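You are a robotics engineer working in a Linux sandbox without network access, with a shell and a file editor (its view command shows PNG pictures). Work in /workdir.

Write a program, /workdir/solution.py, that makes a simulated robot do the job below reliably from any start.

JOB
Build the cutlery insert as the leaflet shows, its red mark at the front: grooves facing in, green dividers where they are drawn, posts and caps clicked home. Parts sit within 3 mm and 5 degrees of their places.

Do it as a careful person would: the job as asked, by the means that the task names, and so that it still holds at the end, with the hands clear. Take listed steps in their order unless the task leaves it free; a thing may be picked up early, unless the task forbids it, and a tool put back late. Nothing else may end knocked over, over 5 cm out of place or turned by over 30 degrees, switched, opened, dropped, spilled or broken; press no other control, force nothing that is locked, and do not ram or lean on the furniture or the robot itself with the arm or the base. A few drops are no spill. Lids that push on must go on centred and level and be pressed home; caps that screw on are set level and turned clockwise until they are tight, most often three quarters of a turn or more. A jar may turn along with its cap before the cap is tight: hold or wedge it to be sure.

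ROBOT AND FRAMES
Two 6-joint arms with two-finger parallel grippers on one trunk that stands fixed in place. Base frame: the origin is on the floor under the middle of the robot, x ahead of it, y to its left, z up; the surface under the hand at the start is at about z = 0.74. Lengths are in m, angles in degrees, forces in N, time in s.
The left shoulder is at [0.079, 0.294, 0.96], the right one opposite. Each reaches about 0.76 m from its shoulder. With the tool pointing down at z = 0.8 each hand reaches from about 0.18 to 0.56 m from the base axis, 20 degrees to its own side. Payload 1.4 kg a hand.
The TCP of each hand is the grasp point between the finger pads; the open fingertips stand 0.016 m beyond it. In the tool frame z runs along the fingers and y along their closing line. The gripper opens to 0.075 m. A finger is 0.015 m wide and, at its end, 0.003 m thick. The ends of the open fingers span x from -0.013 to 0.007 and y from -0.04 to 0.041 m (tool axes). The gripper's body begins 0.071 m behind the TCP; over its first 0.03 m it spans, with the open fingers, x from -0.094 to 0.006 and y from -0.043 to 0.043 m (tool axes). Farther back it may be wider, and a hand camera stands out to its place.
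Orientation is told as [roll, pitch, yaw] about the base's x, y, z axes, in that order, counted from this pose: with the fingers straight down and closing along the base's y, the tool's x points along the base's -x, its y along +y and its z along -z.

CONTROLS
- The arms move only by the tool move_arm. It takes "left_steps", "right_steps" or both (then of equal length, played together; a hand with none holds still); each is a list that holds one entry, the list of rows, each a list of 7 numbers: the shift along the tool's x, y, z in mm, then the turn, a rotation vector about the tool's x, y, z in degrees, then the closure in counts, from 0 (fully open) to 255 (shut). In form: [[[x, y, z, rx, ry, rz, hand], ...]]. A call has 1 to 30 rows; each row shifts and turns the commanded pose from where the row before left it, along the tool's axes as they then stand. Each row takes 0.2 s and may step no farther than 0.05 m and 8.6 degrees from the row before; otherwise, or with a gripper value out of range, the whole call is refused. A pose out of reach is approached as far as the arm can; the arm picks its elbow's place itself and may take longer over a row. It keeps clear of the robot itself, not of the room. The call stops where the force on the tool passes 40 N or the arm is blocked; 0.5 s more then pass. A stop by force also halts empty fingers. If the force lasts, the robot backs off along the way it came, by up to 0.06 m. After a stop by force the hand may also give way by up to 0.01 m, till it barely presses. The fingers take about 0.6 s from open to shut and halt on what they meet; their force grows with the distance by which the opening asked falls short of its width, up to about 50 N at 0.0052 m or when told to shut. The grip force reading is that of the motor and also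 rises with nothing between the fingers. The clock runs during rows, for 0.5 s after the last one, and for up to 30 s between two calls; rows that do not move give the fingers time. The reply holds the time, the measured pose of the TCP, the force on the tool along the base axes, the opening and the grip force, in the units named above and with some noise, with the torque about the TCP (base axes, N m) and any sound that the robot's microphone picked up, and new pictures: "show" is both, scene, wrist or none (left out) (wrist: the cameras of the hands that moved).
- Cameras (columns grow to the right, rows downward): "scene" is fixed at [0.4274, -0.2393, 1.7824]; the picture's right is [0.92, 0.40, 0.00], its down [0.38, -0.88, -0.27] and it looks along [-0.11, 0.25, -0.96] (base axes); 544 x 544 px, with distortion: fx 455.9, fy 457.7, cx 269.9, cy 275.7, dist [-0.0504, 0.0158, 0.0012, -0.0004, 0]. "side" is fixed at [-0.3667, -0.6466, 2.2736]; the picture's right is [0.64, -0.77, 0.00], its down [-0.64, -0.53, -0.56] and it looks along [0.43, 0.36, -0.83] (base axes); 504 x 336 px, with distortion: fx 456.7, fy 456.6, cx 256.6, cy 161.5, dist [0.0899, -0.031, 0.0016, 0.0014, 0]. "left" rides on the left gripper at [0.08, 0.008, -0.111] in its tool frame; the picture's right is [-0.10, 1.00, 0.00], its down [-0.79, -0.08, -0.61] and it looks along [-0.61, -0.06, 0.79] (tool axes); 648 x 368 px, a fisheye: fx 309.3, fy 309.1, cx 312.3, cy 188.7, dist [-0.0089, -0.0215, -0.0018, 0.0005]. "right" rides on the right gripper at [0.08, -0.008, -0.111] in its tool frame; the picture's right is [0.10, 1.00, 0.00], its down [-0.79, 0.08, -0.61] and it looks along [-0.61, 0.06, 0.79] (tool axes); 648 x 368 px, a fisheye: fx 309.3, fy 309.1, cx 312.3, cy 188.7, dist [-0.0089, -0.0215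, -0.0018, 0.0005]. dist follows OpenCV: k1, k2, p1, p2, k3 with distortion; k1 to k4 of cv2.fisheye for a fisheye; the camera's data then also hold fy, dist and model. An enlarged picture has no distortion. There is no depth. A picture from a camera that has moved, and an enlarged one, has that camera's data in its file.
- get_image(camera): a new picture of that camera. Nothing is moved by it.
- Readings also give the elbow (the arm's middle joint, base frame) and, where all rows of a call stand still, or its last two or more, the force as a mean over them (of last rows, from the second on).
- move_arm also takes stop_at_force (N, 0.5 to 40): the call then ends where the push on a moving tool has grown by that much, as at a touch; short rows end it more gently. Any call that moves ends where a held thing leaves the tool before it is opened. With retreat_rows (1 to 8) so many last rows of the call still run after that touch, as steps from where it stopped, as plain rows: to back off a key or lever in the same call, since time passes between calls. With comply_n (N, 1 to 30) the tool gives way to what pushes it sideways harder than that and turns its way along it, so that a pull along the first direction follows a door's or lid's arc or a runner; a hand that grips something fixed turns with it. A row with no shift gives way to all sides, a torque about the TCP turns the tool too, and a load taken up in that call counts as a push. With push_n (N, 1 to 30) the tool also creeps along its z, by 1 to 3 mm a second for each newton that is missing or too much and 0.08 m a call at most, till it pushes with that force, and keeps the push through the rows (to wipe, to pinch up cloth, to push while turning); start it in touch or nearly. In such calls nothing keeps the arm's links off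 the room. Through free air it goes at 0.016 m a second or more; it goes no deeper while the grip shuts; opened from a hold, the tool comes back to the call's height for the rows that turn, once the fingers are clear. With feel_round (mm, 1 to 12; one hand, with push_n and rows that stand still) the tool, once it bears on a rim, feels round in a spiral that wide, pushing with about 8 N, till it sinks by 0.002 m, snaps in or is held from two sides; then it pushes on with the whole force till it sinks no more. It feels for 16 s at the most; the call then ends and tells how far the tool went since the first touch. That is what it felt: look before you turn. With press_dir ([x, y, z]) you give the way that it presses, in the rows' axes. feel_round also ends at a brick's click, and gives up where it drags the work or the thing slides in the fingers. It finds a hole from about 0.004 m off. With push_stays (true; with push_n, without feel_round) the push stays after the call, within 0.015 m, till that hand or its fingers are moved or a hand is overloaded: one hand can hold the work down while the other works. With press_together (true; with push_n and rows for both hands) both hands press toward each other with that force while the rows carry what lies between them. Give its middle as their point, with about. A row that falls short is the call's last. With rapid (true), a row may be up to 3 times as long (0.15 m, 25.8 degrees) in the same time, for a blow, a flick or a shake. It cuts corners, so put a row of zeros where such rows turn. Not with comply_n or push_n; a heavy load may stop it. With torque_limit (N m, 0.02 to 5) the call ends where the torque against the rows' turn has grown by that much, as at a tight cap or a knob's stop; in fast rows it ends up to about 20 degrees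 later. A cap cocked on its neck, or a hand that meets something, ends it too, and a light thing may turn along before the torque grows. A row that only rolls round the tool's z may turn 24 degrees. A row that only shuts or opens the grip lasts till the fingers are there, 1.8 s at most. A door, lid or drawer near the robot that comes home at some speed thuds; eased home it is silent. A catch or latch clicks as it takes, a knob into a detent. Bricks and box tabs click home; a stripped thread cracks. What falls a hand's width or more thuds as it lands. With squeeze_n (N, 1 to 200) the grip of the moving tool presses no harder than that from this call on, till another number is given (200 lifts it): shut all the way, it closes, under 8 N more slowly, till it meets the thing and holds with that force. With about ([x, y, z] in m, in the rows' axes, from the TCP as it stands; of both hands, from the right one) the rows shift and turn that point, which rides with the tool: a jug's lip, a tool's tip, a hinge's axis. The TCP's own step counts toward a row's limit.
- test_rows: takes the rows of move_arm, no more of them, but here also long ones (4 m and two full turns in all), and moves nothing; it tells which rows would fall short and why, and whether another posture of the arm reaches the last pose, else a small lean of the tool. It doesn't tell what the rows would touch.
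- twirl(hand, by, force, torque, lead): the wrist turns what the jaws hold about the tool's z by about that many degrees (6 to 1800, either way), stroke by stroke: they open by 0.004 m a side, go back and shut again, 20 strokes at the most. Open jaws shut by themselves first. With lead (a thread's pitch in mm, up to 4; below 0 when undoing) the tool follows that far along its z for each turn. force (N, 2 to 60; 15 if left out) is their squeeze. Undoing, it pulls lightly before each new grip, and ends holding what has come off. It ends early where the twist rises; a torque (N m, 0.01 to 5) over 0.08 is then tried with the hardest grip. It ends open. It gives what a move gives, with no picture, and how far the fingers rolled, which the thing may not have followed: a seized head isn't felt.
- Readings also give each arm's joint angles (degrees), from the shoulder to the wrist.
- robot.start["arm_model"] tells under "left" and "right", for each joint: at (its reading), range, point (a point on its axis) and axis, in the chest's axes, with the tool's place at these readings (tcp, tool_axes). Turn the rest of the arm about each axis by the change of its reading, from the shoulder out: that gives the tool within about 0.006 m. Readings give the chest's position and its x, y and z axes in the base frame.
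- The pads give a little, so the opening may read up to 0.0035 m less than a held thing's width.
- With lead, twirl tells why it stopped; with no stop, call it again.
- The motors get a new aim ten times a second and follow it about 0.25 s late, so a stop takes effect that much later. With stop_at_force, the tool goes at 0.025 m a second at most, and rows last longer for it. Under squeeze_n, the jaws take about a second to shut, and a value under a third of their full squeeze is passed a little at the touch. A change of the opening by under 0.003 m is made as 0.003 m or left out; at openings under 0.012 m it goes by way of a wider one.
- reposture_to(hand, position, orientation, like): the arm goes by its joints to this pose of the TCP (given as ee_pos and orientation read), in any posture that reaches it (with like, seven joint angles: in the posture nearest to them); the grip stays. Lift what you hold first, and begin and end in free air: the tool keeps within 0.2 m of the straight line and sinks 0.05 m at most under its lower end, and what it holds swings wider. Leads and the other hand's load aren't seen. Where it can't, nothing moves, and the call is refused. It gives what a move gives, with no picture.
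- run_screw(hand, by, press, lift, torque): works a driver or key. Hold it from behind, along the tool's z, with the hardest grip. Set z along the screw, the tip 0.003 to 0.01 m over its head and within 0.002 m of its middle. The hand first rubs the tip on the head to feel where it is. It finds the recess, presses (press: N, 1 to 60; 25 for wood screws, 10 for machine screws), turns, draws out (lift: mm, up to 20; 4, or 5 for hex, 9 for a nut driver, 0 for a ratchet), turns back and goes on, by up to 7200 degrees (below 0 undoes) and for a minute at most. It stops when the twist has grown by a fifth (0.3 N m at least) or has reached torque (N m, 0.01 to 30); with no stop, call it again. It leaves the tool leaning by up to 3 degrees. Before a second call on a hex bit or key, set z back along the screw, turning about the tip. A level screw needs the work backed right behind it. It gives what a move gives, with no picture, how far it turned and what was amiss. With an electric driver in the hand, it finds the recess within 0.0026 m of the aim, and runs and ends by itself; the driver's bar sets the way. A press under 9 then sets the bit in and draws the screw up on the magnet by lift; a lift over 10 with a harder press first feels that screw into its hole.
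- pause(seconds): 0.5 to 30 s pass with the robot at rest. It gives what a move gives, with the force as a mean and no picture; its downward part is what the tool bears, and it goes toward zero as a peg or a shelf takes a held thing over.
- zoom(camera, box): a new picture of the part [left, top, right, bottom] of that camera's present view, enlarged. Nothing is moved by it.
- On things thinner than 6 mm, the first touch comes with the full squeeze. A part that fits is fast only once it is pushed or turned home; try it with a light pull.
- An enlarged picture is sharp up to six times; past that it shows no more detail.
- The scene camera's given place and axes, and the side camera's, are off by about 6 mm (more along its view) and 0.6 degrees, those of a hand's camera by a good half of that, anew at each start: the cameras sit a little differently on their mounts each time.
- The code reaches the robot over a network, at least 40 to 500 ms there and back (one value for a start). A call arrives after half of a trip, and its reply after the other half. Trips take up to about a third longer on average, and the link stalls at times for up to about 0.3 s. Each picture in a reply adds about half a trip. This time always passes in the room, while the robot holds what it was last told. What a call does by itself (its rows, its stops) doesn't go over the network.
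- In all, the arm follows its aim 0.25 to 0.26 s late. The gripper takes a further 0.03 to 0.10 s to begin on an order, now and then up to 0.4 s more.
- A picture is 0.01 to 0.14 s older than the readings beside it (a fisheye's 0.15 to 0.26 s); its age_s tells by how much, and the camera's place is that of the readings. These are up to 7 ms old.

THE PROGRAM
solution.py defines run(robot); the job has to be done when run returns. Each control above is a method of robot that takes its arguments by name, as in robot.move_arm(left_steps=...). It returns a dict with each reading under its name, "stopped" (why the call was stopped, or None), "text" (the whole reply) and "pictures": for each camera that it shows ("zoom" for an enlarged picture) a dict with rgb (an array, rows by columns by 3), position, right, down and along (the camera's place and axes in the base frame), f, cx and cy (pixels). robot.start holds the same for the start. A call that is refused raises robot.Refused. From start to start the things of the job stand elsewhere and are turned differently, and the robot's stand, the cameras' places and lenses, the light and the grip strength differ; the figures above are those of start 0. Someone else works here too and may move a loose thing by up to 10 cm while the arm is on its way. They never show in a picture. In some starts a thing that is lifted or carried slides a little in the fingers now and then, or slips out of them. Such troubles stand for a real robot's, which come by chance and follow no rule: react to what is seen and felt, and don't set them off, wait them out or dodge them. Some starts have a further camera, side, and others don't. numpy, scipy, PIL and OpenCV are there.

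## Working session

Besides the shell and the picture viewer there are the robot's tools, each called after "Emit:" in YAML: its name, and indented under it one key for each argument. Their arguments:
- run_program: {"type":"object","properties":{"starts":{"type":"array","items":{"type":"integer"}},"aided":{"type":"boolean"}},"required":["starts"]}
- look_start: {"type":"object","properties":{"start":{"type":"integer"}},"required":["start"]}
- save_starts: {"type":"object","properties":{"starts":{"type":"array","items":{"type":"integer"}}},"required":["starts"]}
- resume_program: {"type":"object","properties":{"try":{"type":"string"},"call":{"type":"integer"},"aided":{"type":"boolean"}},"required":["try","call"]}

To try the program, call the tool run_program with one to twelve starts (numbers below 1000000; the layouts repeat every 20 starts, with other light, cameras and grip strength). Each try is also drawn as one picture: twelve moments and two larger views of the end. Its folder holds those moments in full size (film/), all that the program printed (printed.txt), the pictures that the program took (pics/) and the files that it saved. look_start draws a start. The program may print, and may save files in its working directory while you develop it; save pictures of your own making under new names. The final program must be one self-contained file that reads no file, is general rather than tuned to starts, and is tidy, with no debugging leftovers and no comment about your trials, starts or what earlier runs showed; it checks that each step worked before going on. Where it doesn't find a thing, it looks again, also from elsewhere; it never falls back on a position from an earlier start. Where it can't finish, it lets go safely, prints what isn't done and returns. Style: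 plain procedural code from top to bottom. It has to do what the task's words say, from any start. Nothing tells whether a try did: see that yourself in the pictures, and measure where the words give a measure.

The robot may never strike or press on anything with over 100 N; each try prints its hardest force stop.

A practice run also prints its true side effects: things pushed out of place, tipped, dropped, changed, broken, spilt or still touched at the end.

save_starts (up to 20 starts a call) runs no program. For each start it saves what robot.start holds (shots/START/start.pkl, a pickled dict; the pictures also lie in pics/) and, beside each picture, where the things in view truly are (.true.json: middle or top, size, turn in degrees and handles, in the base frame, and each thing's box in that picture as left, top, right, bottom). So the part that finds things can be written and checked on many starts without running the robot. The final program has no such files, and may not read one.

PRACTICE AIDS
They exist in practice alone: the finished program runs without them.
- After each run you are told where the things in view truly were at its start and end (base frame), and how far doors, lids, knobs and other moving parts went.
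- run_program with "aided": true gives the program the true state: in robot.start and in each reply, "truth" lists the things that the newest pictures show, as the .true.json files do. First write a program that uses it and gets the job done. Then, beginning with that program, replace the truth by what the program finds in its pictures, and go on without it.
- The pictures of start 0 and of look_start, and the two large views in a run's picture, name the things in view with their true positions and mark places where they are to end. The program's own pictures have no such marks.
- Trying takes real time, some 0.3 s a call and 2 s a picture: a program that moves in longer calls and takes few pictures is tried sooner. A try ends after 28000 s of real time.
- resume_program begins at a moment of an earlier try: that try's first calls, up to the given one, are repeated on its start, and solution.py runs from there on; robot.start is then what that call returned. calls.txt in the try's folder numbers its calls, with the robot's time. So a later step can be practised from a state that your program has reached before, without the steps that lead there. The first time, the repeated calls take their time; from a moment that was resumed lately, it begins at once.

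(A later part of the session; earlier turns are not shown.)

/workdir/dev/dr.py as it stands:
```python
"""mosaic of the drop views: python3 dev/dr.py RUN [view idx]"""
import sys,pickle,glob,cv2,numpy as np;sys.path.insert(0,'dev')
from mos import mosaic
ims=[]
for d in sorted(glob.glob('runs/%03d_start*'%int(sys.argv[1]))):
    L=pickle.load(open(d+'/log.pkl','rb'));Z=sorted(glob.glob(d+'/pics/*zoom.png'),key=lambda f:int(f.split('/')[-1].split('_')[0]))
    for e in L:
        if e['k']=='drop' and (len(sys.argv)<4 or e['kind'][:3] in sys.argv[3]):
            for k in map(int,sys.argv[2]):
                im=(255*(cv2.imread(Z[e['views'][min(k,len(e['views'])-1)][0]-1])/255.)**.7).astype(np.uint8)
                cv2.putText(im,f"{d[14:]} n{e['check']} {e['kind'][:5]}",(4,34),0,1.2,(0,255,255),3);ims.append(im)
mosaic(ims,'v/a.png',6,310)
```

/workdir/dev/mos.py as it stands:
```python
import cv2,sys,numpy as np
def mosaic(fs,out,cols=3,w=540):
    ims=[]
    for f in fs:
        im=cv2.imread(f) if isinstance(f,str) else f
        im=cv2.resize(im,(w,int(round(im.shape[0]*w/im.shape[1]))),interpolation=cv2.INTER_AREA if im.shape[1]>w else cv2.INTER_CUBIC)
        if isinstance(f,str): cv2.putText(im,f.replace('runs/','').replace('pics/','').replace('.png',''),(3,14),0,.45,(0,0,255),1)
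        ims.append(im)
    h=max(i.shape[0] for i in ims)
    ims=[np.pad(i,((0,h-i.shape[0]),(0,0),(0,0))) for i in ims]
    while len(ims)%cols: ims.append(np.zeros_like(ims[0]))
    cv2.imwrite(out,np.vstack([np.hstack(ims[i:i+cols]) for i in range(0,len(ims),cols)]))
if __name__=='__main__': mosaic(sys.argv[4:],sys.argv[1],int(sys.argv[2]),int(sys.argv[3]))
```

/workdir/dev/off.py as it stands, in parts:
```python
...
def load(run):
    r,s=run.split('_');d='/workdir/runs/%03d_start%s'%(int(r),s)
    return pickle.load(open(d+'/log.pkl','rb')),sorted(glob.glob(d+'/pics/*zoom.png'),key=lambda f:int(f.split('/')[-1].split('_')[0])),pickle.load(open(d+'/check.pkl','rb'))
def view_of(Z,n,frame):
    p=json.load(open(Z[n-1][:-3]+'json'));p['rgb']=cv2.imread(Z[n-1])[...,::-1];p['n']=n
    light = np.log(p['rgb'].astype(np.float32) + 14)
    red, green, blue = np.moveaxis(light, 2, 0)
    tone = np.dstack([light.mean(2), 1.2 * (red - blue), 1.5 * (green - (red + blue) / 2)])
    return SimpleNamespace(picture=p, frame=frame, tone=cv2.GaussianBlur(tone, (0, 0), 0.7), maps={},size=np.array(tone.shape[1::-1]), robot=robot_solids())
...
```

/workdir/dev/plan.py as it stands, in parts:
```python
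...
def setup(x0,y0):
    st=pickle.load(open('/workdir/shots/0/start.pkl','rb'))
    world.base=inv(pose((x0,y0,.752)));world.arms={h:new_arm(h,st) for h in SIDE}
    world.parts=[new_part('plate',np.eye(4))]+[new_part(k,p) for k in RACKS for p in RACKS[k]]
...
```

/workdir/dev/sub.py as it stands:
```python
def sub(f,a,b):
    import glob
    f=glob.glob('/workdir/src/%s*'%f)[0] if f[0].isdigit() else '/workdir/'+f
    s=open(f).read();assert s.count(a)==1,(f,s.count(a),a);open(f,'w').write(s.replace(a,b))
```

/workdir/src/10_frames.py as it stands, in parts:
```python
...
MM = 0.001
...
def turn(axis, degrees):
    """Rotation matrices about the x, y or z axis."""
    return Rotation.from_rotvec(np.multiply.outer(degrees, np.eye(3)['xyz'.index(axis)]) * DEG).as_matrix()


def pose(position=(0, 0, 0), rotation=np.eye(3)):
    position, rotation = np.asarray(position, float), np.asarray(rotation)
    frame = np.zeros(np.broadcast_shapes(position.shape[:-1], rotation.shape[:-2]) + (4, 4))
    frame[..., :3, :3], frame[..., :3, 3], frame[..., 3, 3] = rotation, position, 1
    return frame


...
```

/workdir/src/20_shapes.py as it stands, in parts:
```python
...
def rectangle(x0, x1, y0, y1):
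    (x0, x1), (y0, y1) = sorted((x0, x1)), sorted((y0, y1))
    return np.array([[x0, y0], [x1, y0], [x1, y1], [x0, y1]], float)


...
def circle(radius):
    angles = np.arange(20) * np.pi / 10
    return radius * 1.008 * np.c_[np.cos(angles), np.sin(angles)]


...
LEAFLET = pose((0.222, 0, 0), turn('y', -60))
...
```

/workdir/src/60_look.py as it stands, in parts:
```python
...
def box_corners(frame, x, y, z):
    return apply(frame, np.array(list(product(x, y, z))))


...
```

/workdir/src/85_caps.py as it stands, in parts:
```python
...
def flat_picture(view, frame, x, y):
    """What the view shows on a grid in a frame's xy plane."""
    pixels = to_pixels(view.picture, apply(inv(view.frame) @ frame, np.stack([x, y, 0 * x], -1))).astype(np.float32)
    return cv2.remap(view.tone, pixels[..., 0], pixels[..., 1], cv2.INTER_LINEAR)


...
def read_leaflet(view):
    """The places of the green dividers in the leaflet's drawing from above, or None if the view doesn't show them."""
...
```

Emit:
run_program:
  starts: [1,2,8,14,17,3]

```text
start 1: the program ran to its end; ended at 386 s after 177 calls; force stops 0; side effects: none; picture: runs/025_start1/film.png
truly, at the start (base frame, m): long dark wall middle [0.47, 0.362, 0.777], turned 0.0 degrees; short dark wall middle [0.44, 0.28, 0.777], turned 0.0 degrees; long dark wall middle [0.47, 0.321, 0.777], turned 0.0 degrees; short dark wall middle [0.44, 0.239, 0.777], turned 0.0 degrees; pale long divider middle [0.44, -0.28, 0.777], turned 0.0 degrees; pale long divider middle [0.44, -0.321, 0.777], turned 0.0 degrees; pale long divider middle [0.44, -0.362, 0.777], turned 0.0 degrees; green cross divider middle [0.33, -0.212, 0.777], turned -90.0 degrees; green cross divider middle [0.375,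 -0.212, 0.777], turned -90.0 degrees; green cross divider middle [0.42, -0.212, 0.777], turned -90.0 degrees; green cross divider middle [0.465, -0.212, 0.777], turned -90.0 degrees; green cross divider middle [0.51, -0.212, 0.777], turned -90.0 degrees; slotted corner post middle [0.335, 0.192, 0.786], turned -90.0 degrees; black post cap middle [0.616, 0.126, 0.758], turned 135.0 degrees; slotted corner post middle [0.397, 0.192, 0.786], turned -90.0 degrees; black post cap middle [0.61, 0.035, 0.758], turned -90.0 degrees
truly, at the end (base frame, m): long dark wall middle [0.47, 0.364, 0.777], turned 0.0 degrees; short dark wall middle [0.44, 0.28, 0.777], turned 0.0 degrees; long dark wall middle [0.437, 0.337, 0.776], turned 0.0 degrees; short dark wall middle [0.44, 0.241, 0.777], turned 0.0 degrees; pale long divider middle [0.44, -0.28, 0.777], turned 0.0 degrees; pale long divider middle [0.403, -0.301, 0.777], turned -2.0 degrees; pale long divider middle [0.44, -0.362, 0.777], turned 0.0 degrees; green cross divider middle [0.308, -0.222, 0.777], turned -90.0 degrees; green cross divider middle [0.375, -0.212, 0.777], turned -90.0 degrees; green cross divider middle [0.42, -0.212, 0.777], turned -90.0 degrees; green cross divider middle [0.465, -0.212, 0.777], turned -90.0 degrees; green cross divider middle [0.51, -0.212, 0.777], turned -90.0 degrees; slotted corner post middle [0.335, 0.192, 0.786], turned -90.0 degrees; black post cap middle [0.616, 0.126, 0.758], turned 135.0 degrees; slotted corner post middle [0.378, 0.211, 0.788], turned -91.0 degrees; black post cap middle [0.604, 0.025, 0.758], turned -90.0 degrees

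start 2: the program ran to its end; ended at 353 s after 173 calls; force stops 0; side effects: none; picture: runs/025_start2/film.png
truly, at the start (base frame, m): long dark wall middle [0.47, 0.412, 0.777], turned 0.0 degrees; short dark wall middle [0.44, 0.33, 0.777], turned 0.0 degrees; long dark wall middle [0.47, 0.371, 0.777], turned 0.0 degrees; short dark wall middle [0.44, 0.289, 0.777], turned 0.0 degrees; pale long divider middle [0.44, -0.23, 0.777], turned 0.0 degrees; pale long divider middle [0.44, -0.271, 0.777], turned 0.0 degrees; pale long divider middle [0.44, -0.312, 0.777], turned 0.0 degrees; green cross divider middle [0.33, -0.162, 0.777], turned -90.0 degrees; green cross divider middle [0.375, -0.162, 0.777], turned -90.0 degrees; green cross divider middle [0.42, -0.162, 0.777], turned -90.0 degrees; green cross divider middle [0.465, -0.162, 0.777], turned -90.0 degrees; green cross divider middle [0.51, -0.162, 0.777], turned -90.0 degrees; slotted corner post middle [0.335, 0.242, 0.786], turned -90.0 degrees; black post cap middle [0.61, 0.194, 0.758], turned -74.0 degrees; slotted corner post middle [0.397, 0.242, 0.786], turned -90.0 degrees; black post cap middle [0.61, 0.085, 0.758], turned -90.0 degrees
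truly, at the end (base frame, m): long dark wall middle [0.47, 0.412, 0.777], turned 0.0 degrees; short dark wall middle [0.44, 0.33, 0.777], turned 0.0 degrees; long dark wall middle [0.454, 0.38, 0.789], turned 0.0 degrees; short dark wall middle [0.44, 0.289, 0.777], turned 0.0 degrees; pale long divider middle [0.437, -0.246, 0.776], turned 0.0 degrees; pale long divider middle [0.44, -0.273, 0.777], turned 0.0 degrees; pale long divider middle [0.44, -0.312, 0.777], turned 0.0 degrees; green cross divider middle [0.33, -0.162, 0.777], turned -90.0 degrees; green cross divider middle [0.371, -0.167, 0.767], turned -91.0 degrees; green cross divider middle [0.42, -0.162, 0.777], turned -90.0 degrees; green cross divider middle [0.465, -0.162, 0.777], turned -90.0 degrees; green cross divider middle [0.51, -0.162, 0.777], turned -90.0 degrees; slotted corner post middle [0.335, 0.242, 0.786], turned -90.0 degrees; black post cap middle [0.587, 0.19, 0.758], turned -74.0 degrees; slotted corner post middle [0.397, 0.242, 0.786], turned -90.0 degrees; black post cap middle [0.61, 0.085, 0.758], turned -90.0 degrees

start 8: the program ran to its end; ended at 254 s after 131 calls; force stops 0; side effects: none; picture: runs/025_start8/film.png
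truly, at the start (base frame, m): long dark wall middle [0.57, 0.412, 0.777], turned 0.0 degrees; short dark wall middle [0.54, 0.33, 0.777], turned 0.0 degrees; long dark wall middle [0.57, 0.371, 0.777], turned 0.0 degrees; short dark wall middle [0.54, 0.289, 0.777], turned 0.0 degrees; pale long divider middle [0.54, -0.23, 0.777], turned 0.0 degrees; pale long divider middle [0.54, -0.271, 0.777], turned 0.0 degrees; pale long divider middle [0.54, -0.312, 0.777], turned 0.0 degrees; green cross divider middle [0.43, -0.162, 0.777], turned -90.0 degrees; green cross divider middle [0.475, -0.162, 0.777], turned -90.0 degrees; green cross divider middle [0.52, -0.162, 0.777], turned -90.0 degrees; green cross divider middle [0.565, -0.162, 0.777], turned -90.0 degrees; green cross divider middle [0.61, -0.162, 0.777], turned -90.0 degrees; slotted corner post middle [0.435, 0.242, 0.786], turned -90.0 degrees; black post cap middle [0.71, 0.155, 0.758], turned -90.0 degrees; slotted corner post middle [0.497, 0.242, 0.786], turned -90.0 degrees; black post cap middle [0.698, 0.101, 0.758], turned 140.0 degrees
truly, at the end (base frame, m): long dark wall middle [0.56, 0.412, 0.777], turned 0.0 degrees; short dark wall middle [0.54, 0.33, 0.777], turned 0.0 degrees; long dark wall middle [0.57, 0.371, 0.777], turned 0.0 degrees; short dark wall middle [0.54, 0.289, 0.777], turned 0.0 degrees; pale long divider middle [0.54, -0.23, 0.777], turned 0.0 degrees; pale long divider middle [0.54, -0.271, 0.777], turned 0.0 degrees; pale long divider middle [0.522, -0.32, 0.789], turned 1.0 degrees; green cross divider middle [0.43, -0.162, 0.777], turned -90.0 degrees; green cross divider middle [0.475, -0.162, 0.777], turned -90.0 degrees; green cross divider middle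 [0.52, -0.162, 0.777], turned -90.0 degrees; green cross divider middle [0.563, -0.162, 0.777], turned -90.0 degrees; green cross divider middle [0.59, -0.164, 0.773], turned -90.0 degrees; slotted corner post middle [0.435, 0.242, 0.786], turned -90.0 degrees; black post cap middle [0.71, 0.155, 0.758], turned -90.0 degrees; slotted corner post middle [0.497, 0.242, 0.786], turned -90.0 degrees; black post cap middle [0.698, 0.101, 0.758], turned 140.0 degrees

start 14: the program ran to its end; ended at 28 s after 23 calls; force stops 0; side effects: none; picture: runs/025_start14/film.png
truly, at the start (base frame, m): long dark wall middle [0.52, 0.412, 0.777], turned 0.0 degrees; short dark wall middle [0.49, 0.33, 0.777], turned 0.0 degrees; long dark wall middle [0.52, 0.371, 0.777], turned 0.0 degrees; short dark wall middle [0.49, 0.289, 0.777], turned 0.0 degrees; pale long divider middle [0.49, -0.23, 0.777], turned 0.0 degrees; pale long divider middle [0.49, -0.271, 0.777], turned 0.0 degrees; pale long divider middle [0.49, -0.312, 0.777], turned 0.0 degrees; green cross divider middle [0.38, -0.162, 0.777], turned -90.0 degrees; green cross divider middle [0.425, -0.162, 0.777], turned -90.0 degrees; green cross divider middle [0.47, -0.162, 0.777], turned -90.0 degrees; green cross divider middle [0.515, -0.162, 0.777], turned -90.0 degrees; green cross divider middle [0.56, -0.162, 0.777], turned -90.0 degrees; slotted corner post middle [0.385, 0.242, 0.786], turned -90.0 degrees; black post cap middle [0.665, 0.215, 0.758], turned -75.0 degrees; slotted corner post middle [0.447, 0.242, 0.786], turned -90.0 degrees; black post cap middle [0.66, 0.085, 0.758], turned -90.0 degrees
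truly, at the end (base frame, m): long dark wall middle [0.52, 0.412, 0.777], turned 0.0 degrees; short dark wall middle [0.49, 0.33, 0.777], turned 0.0 degrees; long dark wall middle [0.52, 0.371, 0.777], turned 0.0 degrees; short dark wall middle [0.49, 0.289, 0.777], turned 0.0 degrees; pale long divider middle [0.49, -0.23, 0.777], turned 0.0 degrees; pale long divider middle [0.49, -0.271, 0.777], turned 0.0 degrees; pale long divider middle [0.49, -0.312, 0.777], turned 0.0 degrees; green cross divider middle [0.38, -0.162, 0.777], turned -90.0 degrees; green cross divider middle [0.425, -0.162, 0.777], turned -90.0 degrees; green cross divider middle [0.47, -0.162, 0.777], turned -90.0 degrees; green cross divider middle [0.515, -0.162, 0.777], turned -90.0 degrees; green cross divider middle [0.56, -0.162, 0.777], turned -90.0 degrees; slotted corner post middle [0.385, 0.242, 0.786], turned -90.0 degrees; black post cap middle [0.665, 0.215, 0.758], turned -75.0 degrees; slotted corner post middle [0.447, 0.242, 0.786], turned -90.0 degrees; black post cap middle [0.66, 0.085, 0.758], turned -90.0 degrees
the leaflet cannot be read

start 17: the program ran to its end; ended at 28 s after 23 calls; force stops 0; side effects: none; picture: runs/025_start17/film.png
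truly, at the start (base frame, m): long dark wall middle [0.42, 0.412, 0.777], turned 0.0 degrees; short dark wall middle [0.39, 0.33, 0.777], turned 0.0 degrees; long dark wall middle [0.42, 0.371, 0.777], turned 0.0 degrees; short dark wall middle [0.39, 0.289, 0.777], turned 0.0 degrees; pale long divider middle [0.39, -0.23, 0.777], turned 0.0 degrees; pale long divider middle [0.39, -0.271, 0.777], turned 0.0 degrees; pale long divider middle [0.39, -0.312, 0.777], turned 0.0 degrees; green cross divider middle [0.28, -0.162, 0.777], turned -90.0 degrees; green cross divider middle [0.325, -0.162, 0.777], turned -90.0 degrees; green cross divider middle [0.37, -0.162, 0.777], turned -90.0 degrees; green cross divider middle [0.415, -0.162, 0.777], turned -90.0 degrees; green cross divider middle [0.46, -0.162, 0.777], turned -90.0 degrees; slotted corner post middle [0.285, 0.242, 0.786], turned -90.0 degrees; black post cap middle [0.548, 0.173, 0.758], turned 91.0 degrees; slotted corner post middle [0.347, 0.242, 0.786], turned -90.0 degrees; black post cap middle [0.56, 0.085, 0.758], turned -90.0 degrees
truly, at the end (base frame, m): long dark wall middle [0.42, 0.412, 0.777], turned 0.0 degrees; short dark wall middle [0.39, 0.33, 0.777], turned 0.0 degrees; long dark wall middle [0.42, 0.371, 0.777], turned 0.0 degrees; short dark wall middle [0.39, 0.289, 0.777], turned 0.0 degrees; pale long divider middle [0.39, -0.23, 0.777], turned 0.0 degrees; pale long divider middle [0.39, -0.271, 0.777], turned 0.0 degrees; pale long divider middle [0.39, -0.312, 0.777], turned 0.0 degrees; green cross divider middle [0.28, -0.162, 0.777], turned -90.0 degrees; green cross divider middle [0.325, -0.162, 0.777], turned -90.0 degrees; green cross divider middle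 [0.37, -0.162, 0.777], turned -90.0 degrees; green cross divider middle [0.415, -0.162, 0.777], turned -90.0 degrees; green cross divider middle [0.46, -0.162, 0.777], turned -90.0 degrees; slotted corner post middle [0.285, 0.242, 0.786], turned -90.0 degrees; black post cap middle [0.548, 0.173, 0.758], turned 91.0 degrees; slotted corner post middle [0.347, 0.242, 0.786], turned -90.0 degrees; black post cap middle [0.56, 0.085, 0.758], turned -90.0 degrees
the leaflet cannot be read

start 3: the program ran to its end; ended at 339 s after 168 calls; force stops 0; side effects: none; picture: runs/025_start3/film.png
truly, at the start (base frame, m): long dark wall middle [0.47, 0.362, 0.777], turned 0.0 degrees; short dark wall middle [0.44, 0.28, 0.777], turned 0.0 degrees; long dark wall middle [0.47, 0.321, 0.777], turned 0.0 degrees; short dark wall middle [0.44, 0.239, 0.777], turned 0.0 degrees; pale long divider middle [0.44, -0.28, 0.777], turned 0.0 degrees; pale long divider middle [0.44, -0.321, 0.777], turned 0.0 degrees; pale long divider middle [0.44, -0.362, 0.777], turned 0.0 degrees; green cross divider middle [0.33, -0.212, 0.777], turned -90.0 degrees; green cross divider middle [0.375, -0.212, 0.777], turned -90.0 degrees; green cross divider middle [0.42, -0.212, 0.777], turned -90.0 degrees; green cross divider middle [0.465, -0.212, 0.777], turned -90.0 degrees; green cross divider middle [0.51, -0.212, 0.777], turned -90.0 degrees; slotted corner post middle [0.335, 0.192, 0.786], turned -90.0 degrees; black post cap middle [0.62, 0.166, 0.758], turned 162.0 degrees; slotted corner post middle [0.397, 0.192, 0.786], turned -90.0 degrees; black post cap middle [0.61, 0.035, 0.758], turned -90.0 degrees
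truly, at the end (base frame, m): long dark wall middle [0.436, 0.352, 0.789], turned 0.0 degrees; short dark wall middle [0.44, 0.28, 0.777], turned 0.0 degrees; long dark wall middle [0.47, 0.321, 0.777], turned 0.0 degrees; short dark wall middle [0.44, 0.239, 0.777], turned 0.0 degrees; pale long divider middle [0.44, -0.28, 0.777], turned 0.0 degrees; pale long divider middle [0.44, -0.321, 0.777], turned 0.0 degrees; pale long divider middle [0.419, -0.416, 0.745], turned -3.0 degrees; green cross divider middle [0.33, -0.212, 0.777], turned -90.0 degrees; green cross divider middle [0.375, -0.212, 0.777], turned -90.0 degrees; green cross divider middle [0.394, -0.203, 0.777], turned -89.0 degrees; green cross divider middle [0.465, -0.212, 0.777], turned -90.0 degrees; green cross divider middle [0.51, -0.212, 0.777], turned -90.0 degrees; slotted corner post middle [0.335, 0.192, 0.786], turned -90.0 degrees; black post cap middle [0.584, 0.156, 0.762], turned 161.0 degrees; slotted corner post middle [0.397, 0.192, 0.786], turned -90.0 degrees; black post cap middle [0.61, 0.035, 0.758], turned -90.0 degrees
```

```bash
cd /workdir; for s in 14 17; do python3 dev/show.py 25_$s 0 30 -k note,fit | grep -v -E "likely|cap|wall|grooves"| cut -c1-170; done; python3 dev/show.py 25_14 -z 15 16 17 w450; cp v/a.png v/b.png;  python3 dev/show.py 25_17 -z 15 16 17 w450; python3 -c "
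import cv2,numpy as np
cv2.imwrite('v/a.png',np.vstack([cv2.imread('v/b.png'),cv2.imread('v/a.png')]))"
```

```text
n3 [2] kit 0.51 [22.96 71.11  6.96  0.35  0.24  0.26] sd [0.29 0.24 1.3  0.24 0.27 0.06] [(1, 660)]
n3 [3] kit 0.53 [-0.05 -0.01  0.01  0.15  0.16 -0.  ] sd [0.26 0.23 1.17 0.26 0.29 0.06] [(1, 659)]
n17 leaflet 0.45 [ 0.    1.2  -0.   -0.    1.39  0.   -0.   -0.   -0.    0.    1.14 -0.  ]
n19 [26] kit 0.63 [ 4.03  3.61 11.74  0.02 -0.3   0.88] sd [0.5  0.42 0.33 0.04 0.05 0.06] [(16, 1198)]
n20 [27] kit 0.76 [ 0.08 -0.16  0.12 -0.03  0.02  0.03] sd [0.72 0.62 0.54 0.06 0.07 0.09] [(17, 142)]
n20 leaflet 0.27 [-0.    0.    0.11 -0.04 -0.01 -0.02 -0.01 -0.01  0.64  0.51  0.38  0.01]
n22 [30] kit 0.52 [-10.48   0.21 -25.35   1.09  -0.83   0.85] sd [0.5  0.55 0.27 0.05 0.04 0.06] [(18, 869)]
n23 [31] kit 0.69 [-0.05 -0.17  0.15 -0.01 -0.   -0.02] sd [0.68 0.7  0.42 0.08 0.08 0.09] [(19, 244)]
n23 leaflet 0.48 [-0.    1.24  0.   -0.    1.3  -0.01 -0.01  0.    0.    0.    1.34 -0.  ]
n23 TROUBLE the leaflet cannot be read
n3 [2] kit 0.55 [-76.14  46.39   0.35  -0.1    0.46  -0.08] sd [0.28 0.36 1.6  0.23 0.23 0.06] [(1, 709)]
n3 [3] kit 0.57 [-0.04 -0.    0.12 -0.02  0.15  0.01] sd [0.27 0.36 1.47 0.24 0.25 0.06] [(1, 709)]
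n17 leaflet 0.48 [-0.    0.99 -0.    1.07  0.   -0.    1.06  0.   -0.    1.05 -0.01 -0.  ]
n19 [26] kit 0.58 [  7.6    4.39 -12.24   0.69   0.34   6.2 ] sd [0.48 0.46 0.32 0.04 0.05 0.06] [(16, 1149)]
n20 [27] kit 0.78 [ 0.02 -0.24  0.15 -0.04  0.01  0.02] sd [0.71 0.65 0.52 0.06 0.07 0.09] [(17, 137)]
n20 leaflet 0.34 [-0.01  0.   -0.   -0.   -0.01 -0.01 -0.01 -0.02  0.02 -0.02  0.    0.33]
n22 [30] kit 0.60 [ 1.08  2.53 -2.25  0.22 -2.02 -1.36] sd [0.53 0.54 0.3  0.05 0.05 0.06] [(18, 959)]
n23 [31] kit 0.66 [-0.29 -0.11  0.02  0.04 -0.01  0.06] sd [0.71 0.71 0.45 0.08 0.09 0.1 ] [(19, 222)]
n23 leaflet 0.48 [ 0.    0.94  0.    1.07 -0.   -0.    1.   -0.01 -0.01  1.07 -0.   -0.01]
n23 TROUBLE the leaflet cannot be read
```

View /workdir/v/a.png

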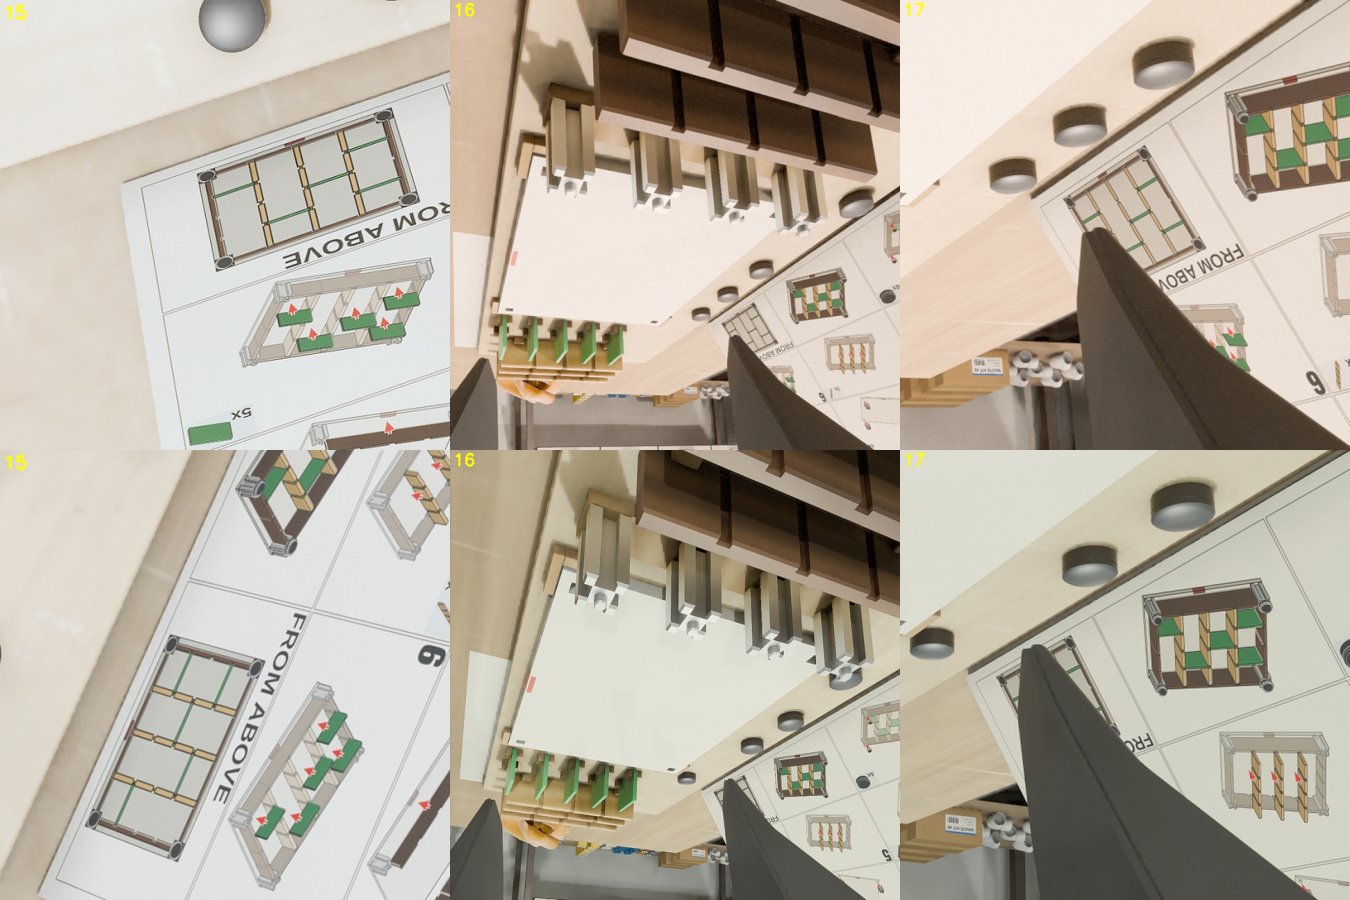

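```bash
cd /workdir/dev; cat > t7.py <<'E'
from off import *
ims=[]
for run in ('25_14','25_17','25_1','20_39'):
    L,Z,C=load(run); setup(.44,0)
    fr=[e for e in L if e['k']=='fit'][2]['views'][0][2]
    v=view_of(Z,15,fr); v.tone=v.picture['rgb']
    x, y = np.mgrid[-30:130:.4, -240:-40:.4] * MM
    im=flat_picture(v,LEAFLET,x,y)[...,::-1].copy()
    cv2.circle(im,(int((240-135)/.4),int((37+30)/.4)),5,(0,0,255),-1);ims.append(im)
cv2.imwrite('../v/a.png',np.hstack(ims))
E
python3 t7.py; for d in ../runs/01[89]_start* ../runs/02[045]_start*; do r=${d##*/}; echo -n "$r "; (cd ..; python3 dev/show.py ${r:1:2}_${r##*start} 0 30 -k note | grep leaflet | head -1 | cut -c1-17 | tr '\n' ' '); done
```

```text
018_start22 n5 leaflet 0.81 [ 018_start23 n5 leaflet 0.78 [ 018_start24 n5 leaflet 0.8 [  018_start25 n5 leaflet 0.8 [  018_start28 n5 leaflet 0.81 [ 018_start30 n5 leaflet 0.81 [ 018_start31 n5 leaflet 0.81 [ 018_start33 n5 leaflet 0.81 [ 018_start34 n5 leaflet 0.47 [ 018_start36 n5 leaflet 0.79 [ 018_start37 n5 leaflet 0.47 [ 018_start39 n5 leaflet 0.77 [ 019_start26 019_start27 019_start29 019_start31 019_start32 019_start33 019_start35 019_start38 020_start22 n17 leaflet 0.81  020_start25 n17 leaflet 0.81  020_start26 n17 leaflet 0.82  020_start27 n17 leaflet 0.78  020_start28 n17 leaflet 0.81  020_start29 n17 leaflet 0.73  020_start30 n17 leaflet 0.8 [ 020_start31 n17 leaflet 0.81  020_start32 n17 leaflet 0.76  020_start33 n17 leaflet 0.81  020_start35 n17 leaflet 0.82  020_start39 n18 leaflet 0.77  024_start0 n17 leaflet 0.78  025_start1 n17 leaflet 0.84  025_start14 n17 leaflet 0.45  025_start17 n17 leaflet 0.48  025_start2 n17 leaflet 0.73  025_start3 n17 leaflet 0.81  025_start8 n17 leaflet 0.78  
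```

View /workdir/v/a.png

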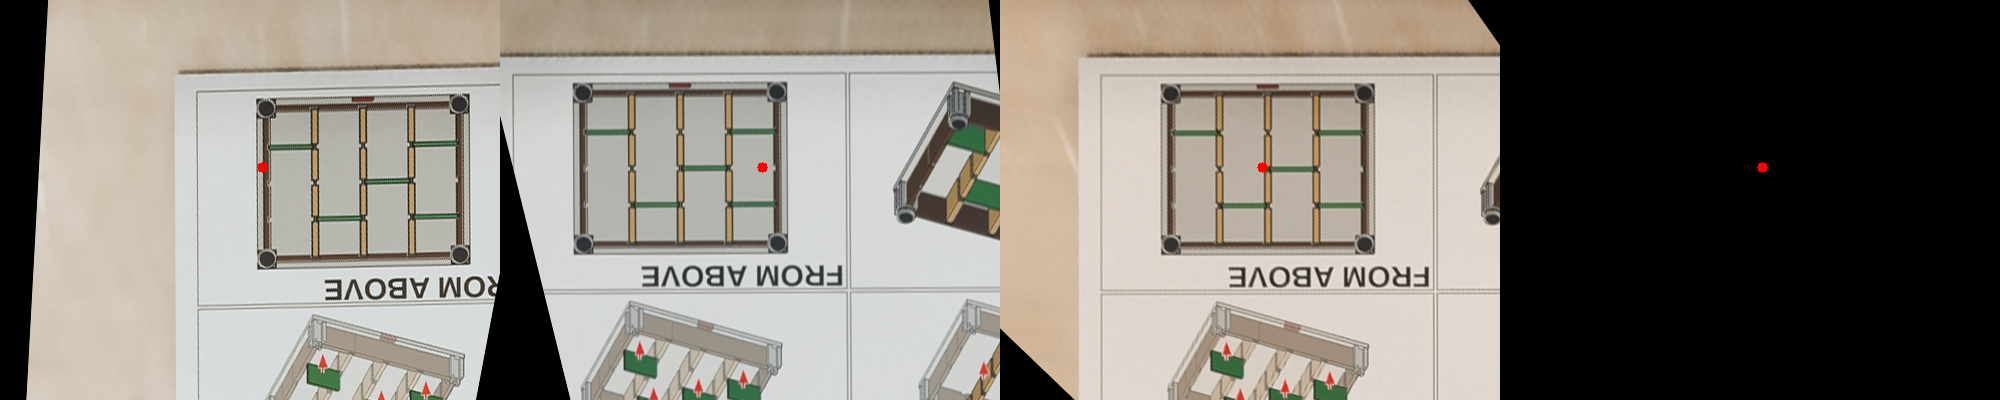

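```bash
cd /workdir; python3 - <<'E'
import sys;sys.path.insert(0,'dev')
from sub import sub
sub('85',"""    x, y = np.mgrid[-20:110:step, -210:-55:step] * MM
    picture = flat_picture(view, LEAFLET, x, y)
""","""    x, y = np.mgrid[-30:120:step, -270:10:step] * MM
""")
sub('85',"""    _, likeness, _, (column, row) = cv2.minMaxLoc(cv2.matchTemplate(picture[..., 0], drawing, cv2.TM_CCOEFF_NORMED))
""","""    matches = []
    for angle in range(-6, 7):
        picture = flat_picture(view, pose((0.222, -0.135, 0), turn('z', angle)) @ pose((-0.222, 0.135, 0)) @ LEAFLET, x, y)
        matches.append((*cv2.minMaxLoc(cv2.matchTemplate(picture[..., 0], drawing, cv2.TM_CCOEFF_NORMED))[1::2], picture))
    likeness, (column, row), picture = max(matches, key=lambda match: match[0])
""")
sub('85',"box_corners(LEAFLET, (-0.02, 0.11), (-0.21, -0.055), (0,))","box_corners(LEAFLET, (-0.03, 0.12), (-0.27, 0.01), (0,))")
sub('85',"likeness > 0.5 and","likeness > 0.6 and")
sub('20',"rectangle(-20, 300, -215, 215)","rectangle(-20, 300, -260, 260)")
E
cd dev; cat > t7.py <<'E'
from off import *
for run in ('25_14','25_17','25_1','25_2'):
    L,Z,C=load(run); setup(.44,0)
    fr=[e for e in L if e['k']=='fit'][2]['views'][0][2]
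    print(read_leaflet(view_of(Z,15,fr)))
E
python3 t7.py; cd ..; python3 dev/dr.py 25 0; for s in 1 2 3 8; do python3 dev/show.py 25_$s 30 999 -k note | grep '! t' | cut -c1-100; done
```

```text
leaflet 0.74 [ 1.19  0.    1.19  0.   -0.    1.38  0.   -0.    1.28 -0.    0.    1.22]
[(52, 103.5), (52, -34.5), (0, 34.5), (-52, 103.5), (-52, -103.5)]
leaflet 0.82 [ 0.99 -0.    1.07  0.   -0.    1.06  0.    0.    1.05 -0.01 -0.    1.1 ]
[(52, 103.5), (52, -34.5), (0, 34.5), (-52, 103.5), (-52, -103.5)]
leaflet 0.84 [ 0.94 -0.    0.96  0.   -0.    0.97  0.   -0.    0.99  0.    0.    0.97]
[(52, 103.5), (52, -34.5), (0, 34.5), (-52, 103.5), (-52, -103.5)]
leaflet 0.73 [ 1.63 -0.    1.61 -0.   -0.    1.62 -0.   -0.    1.68  0.    0.    1.73]
[(52, 103.5), (52, -34.5), (0, 34.5), (-52, 103.5), (-52, -103.5)]
```

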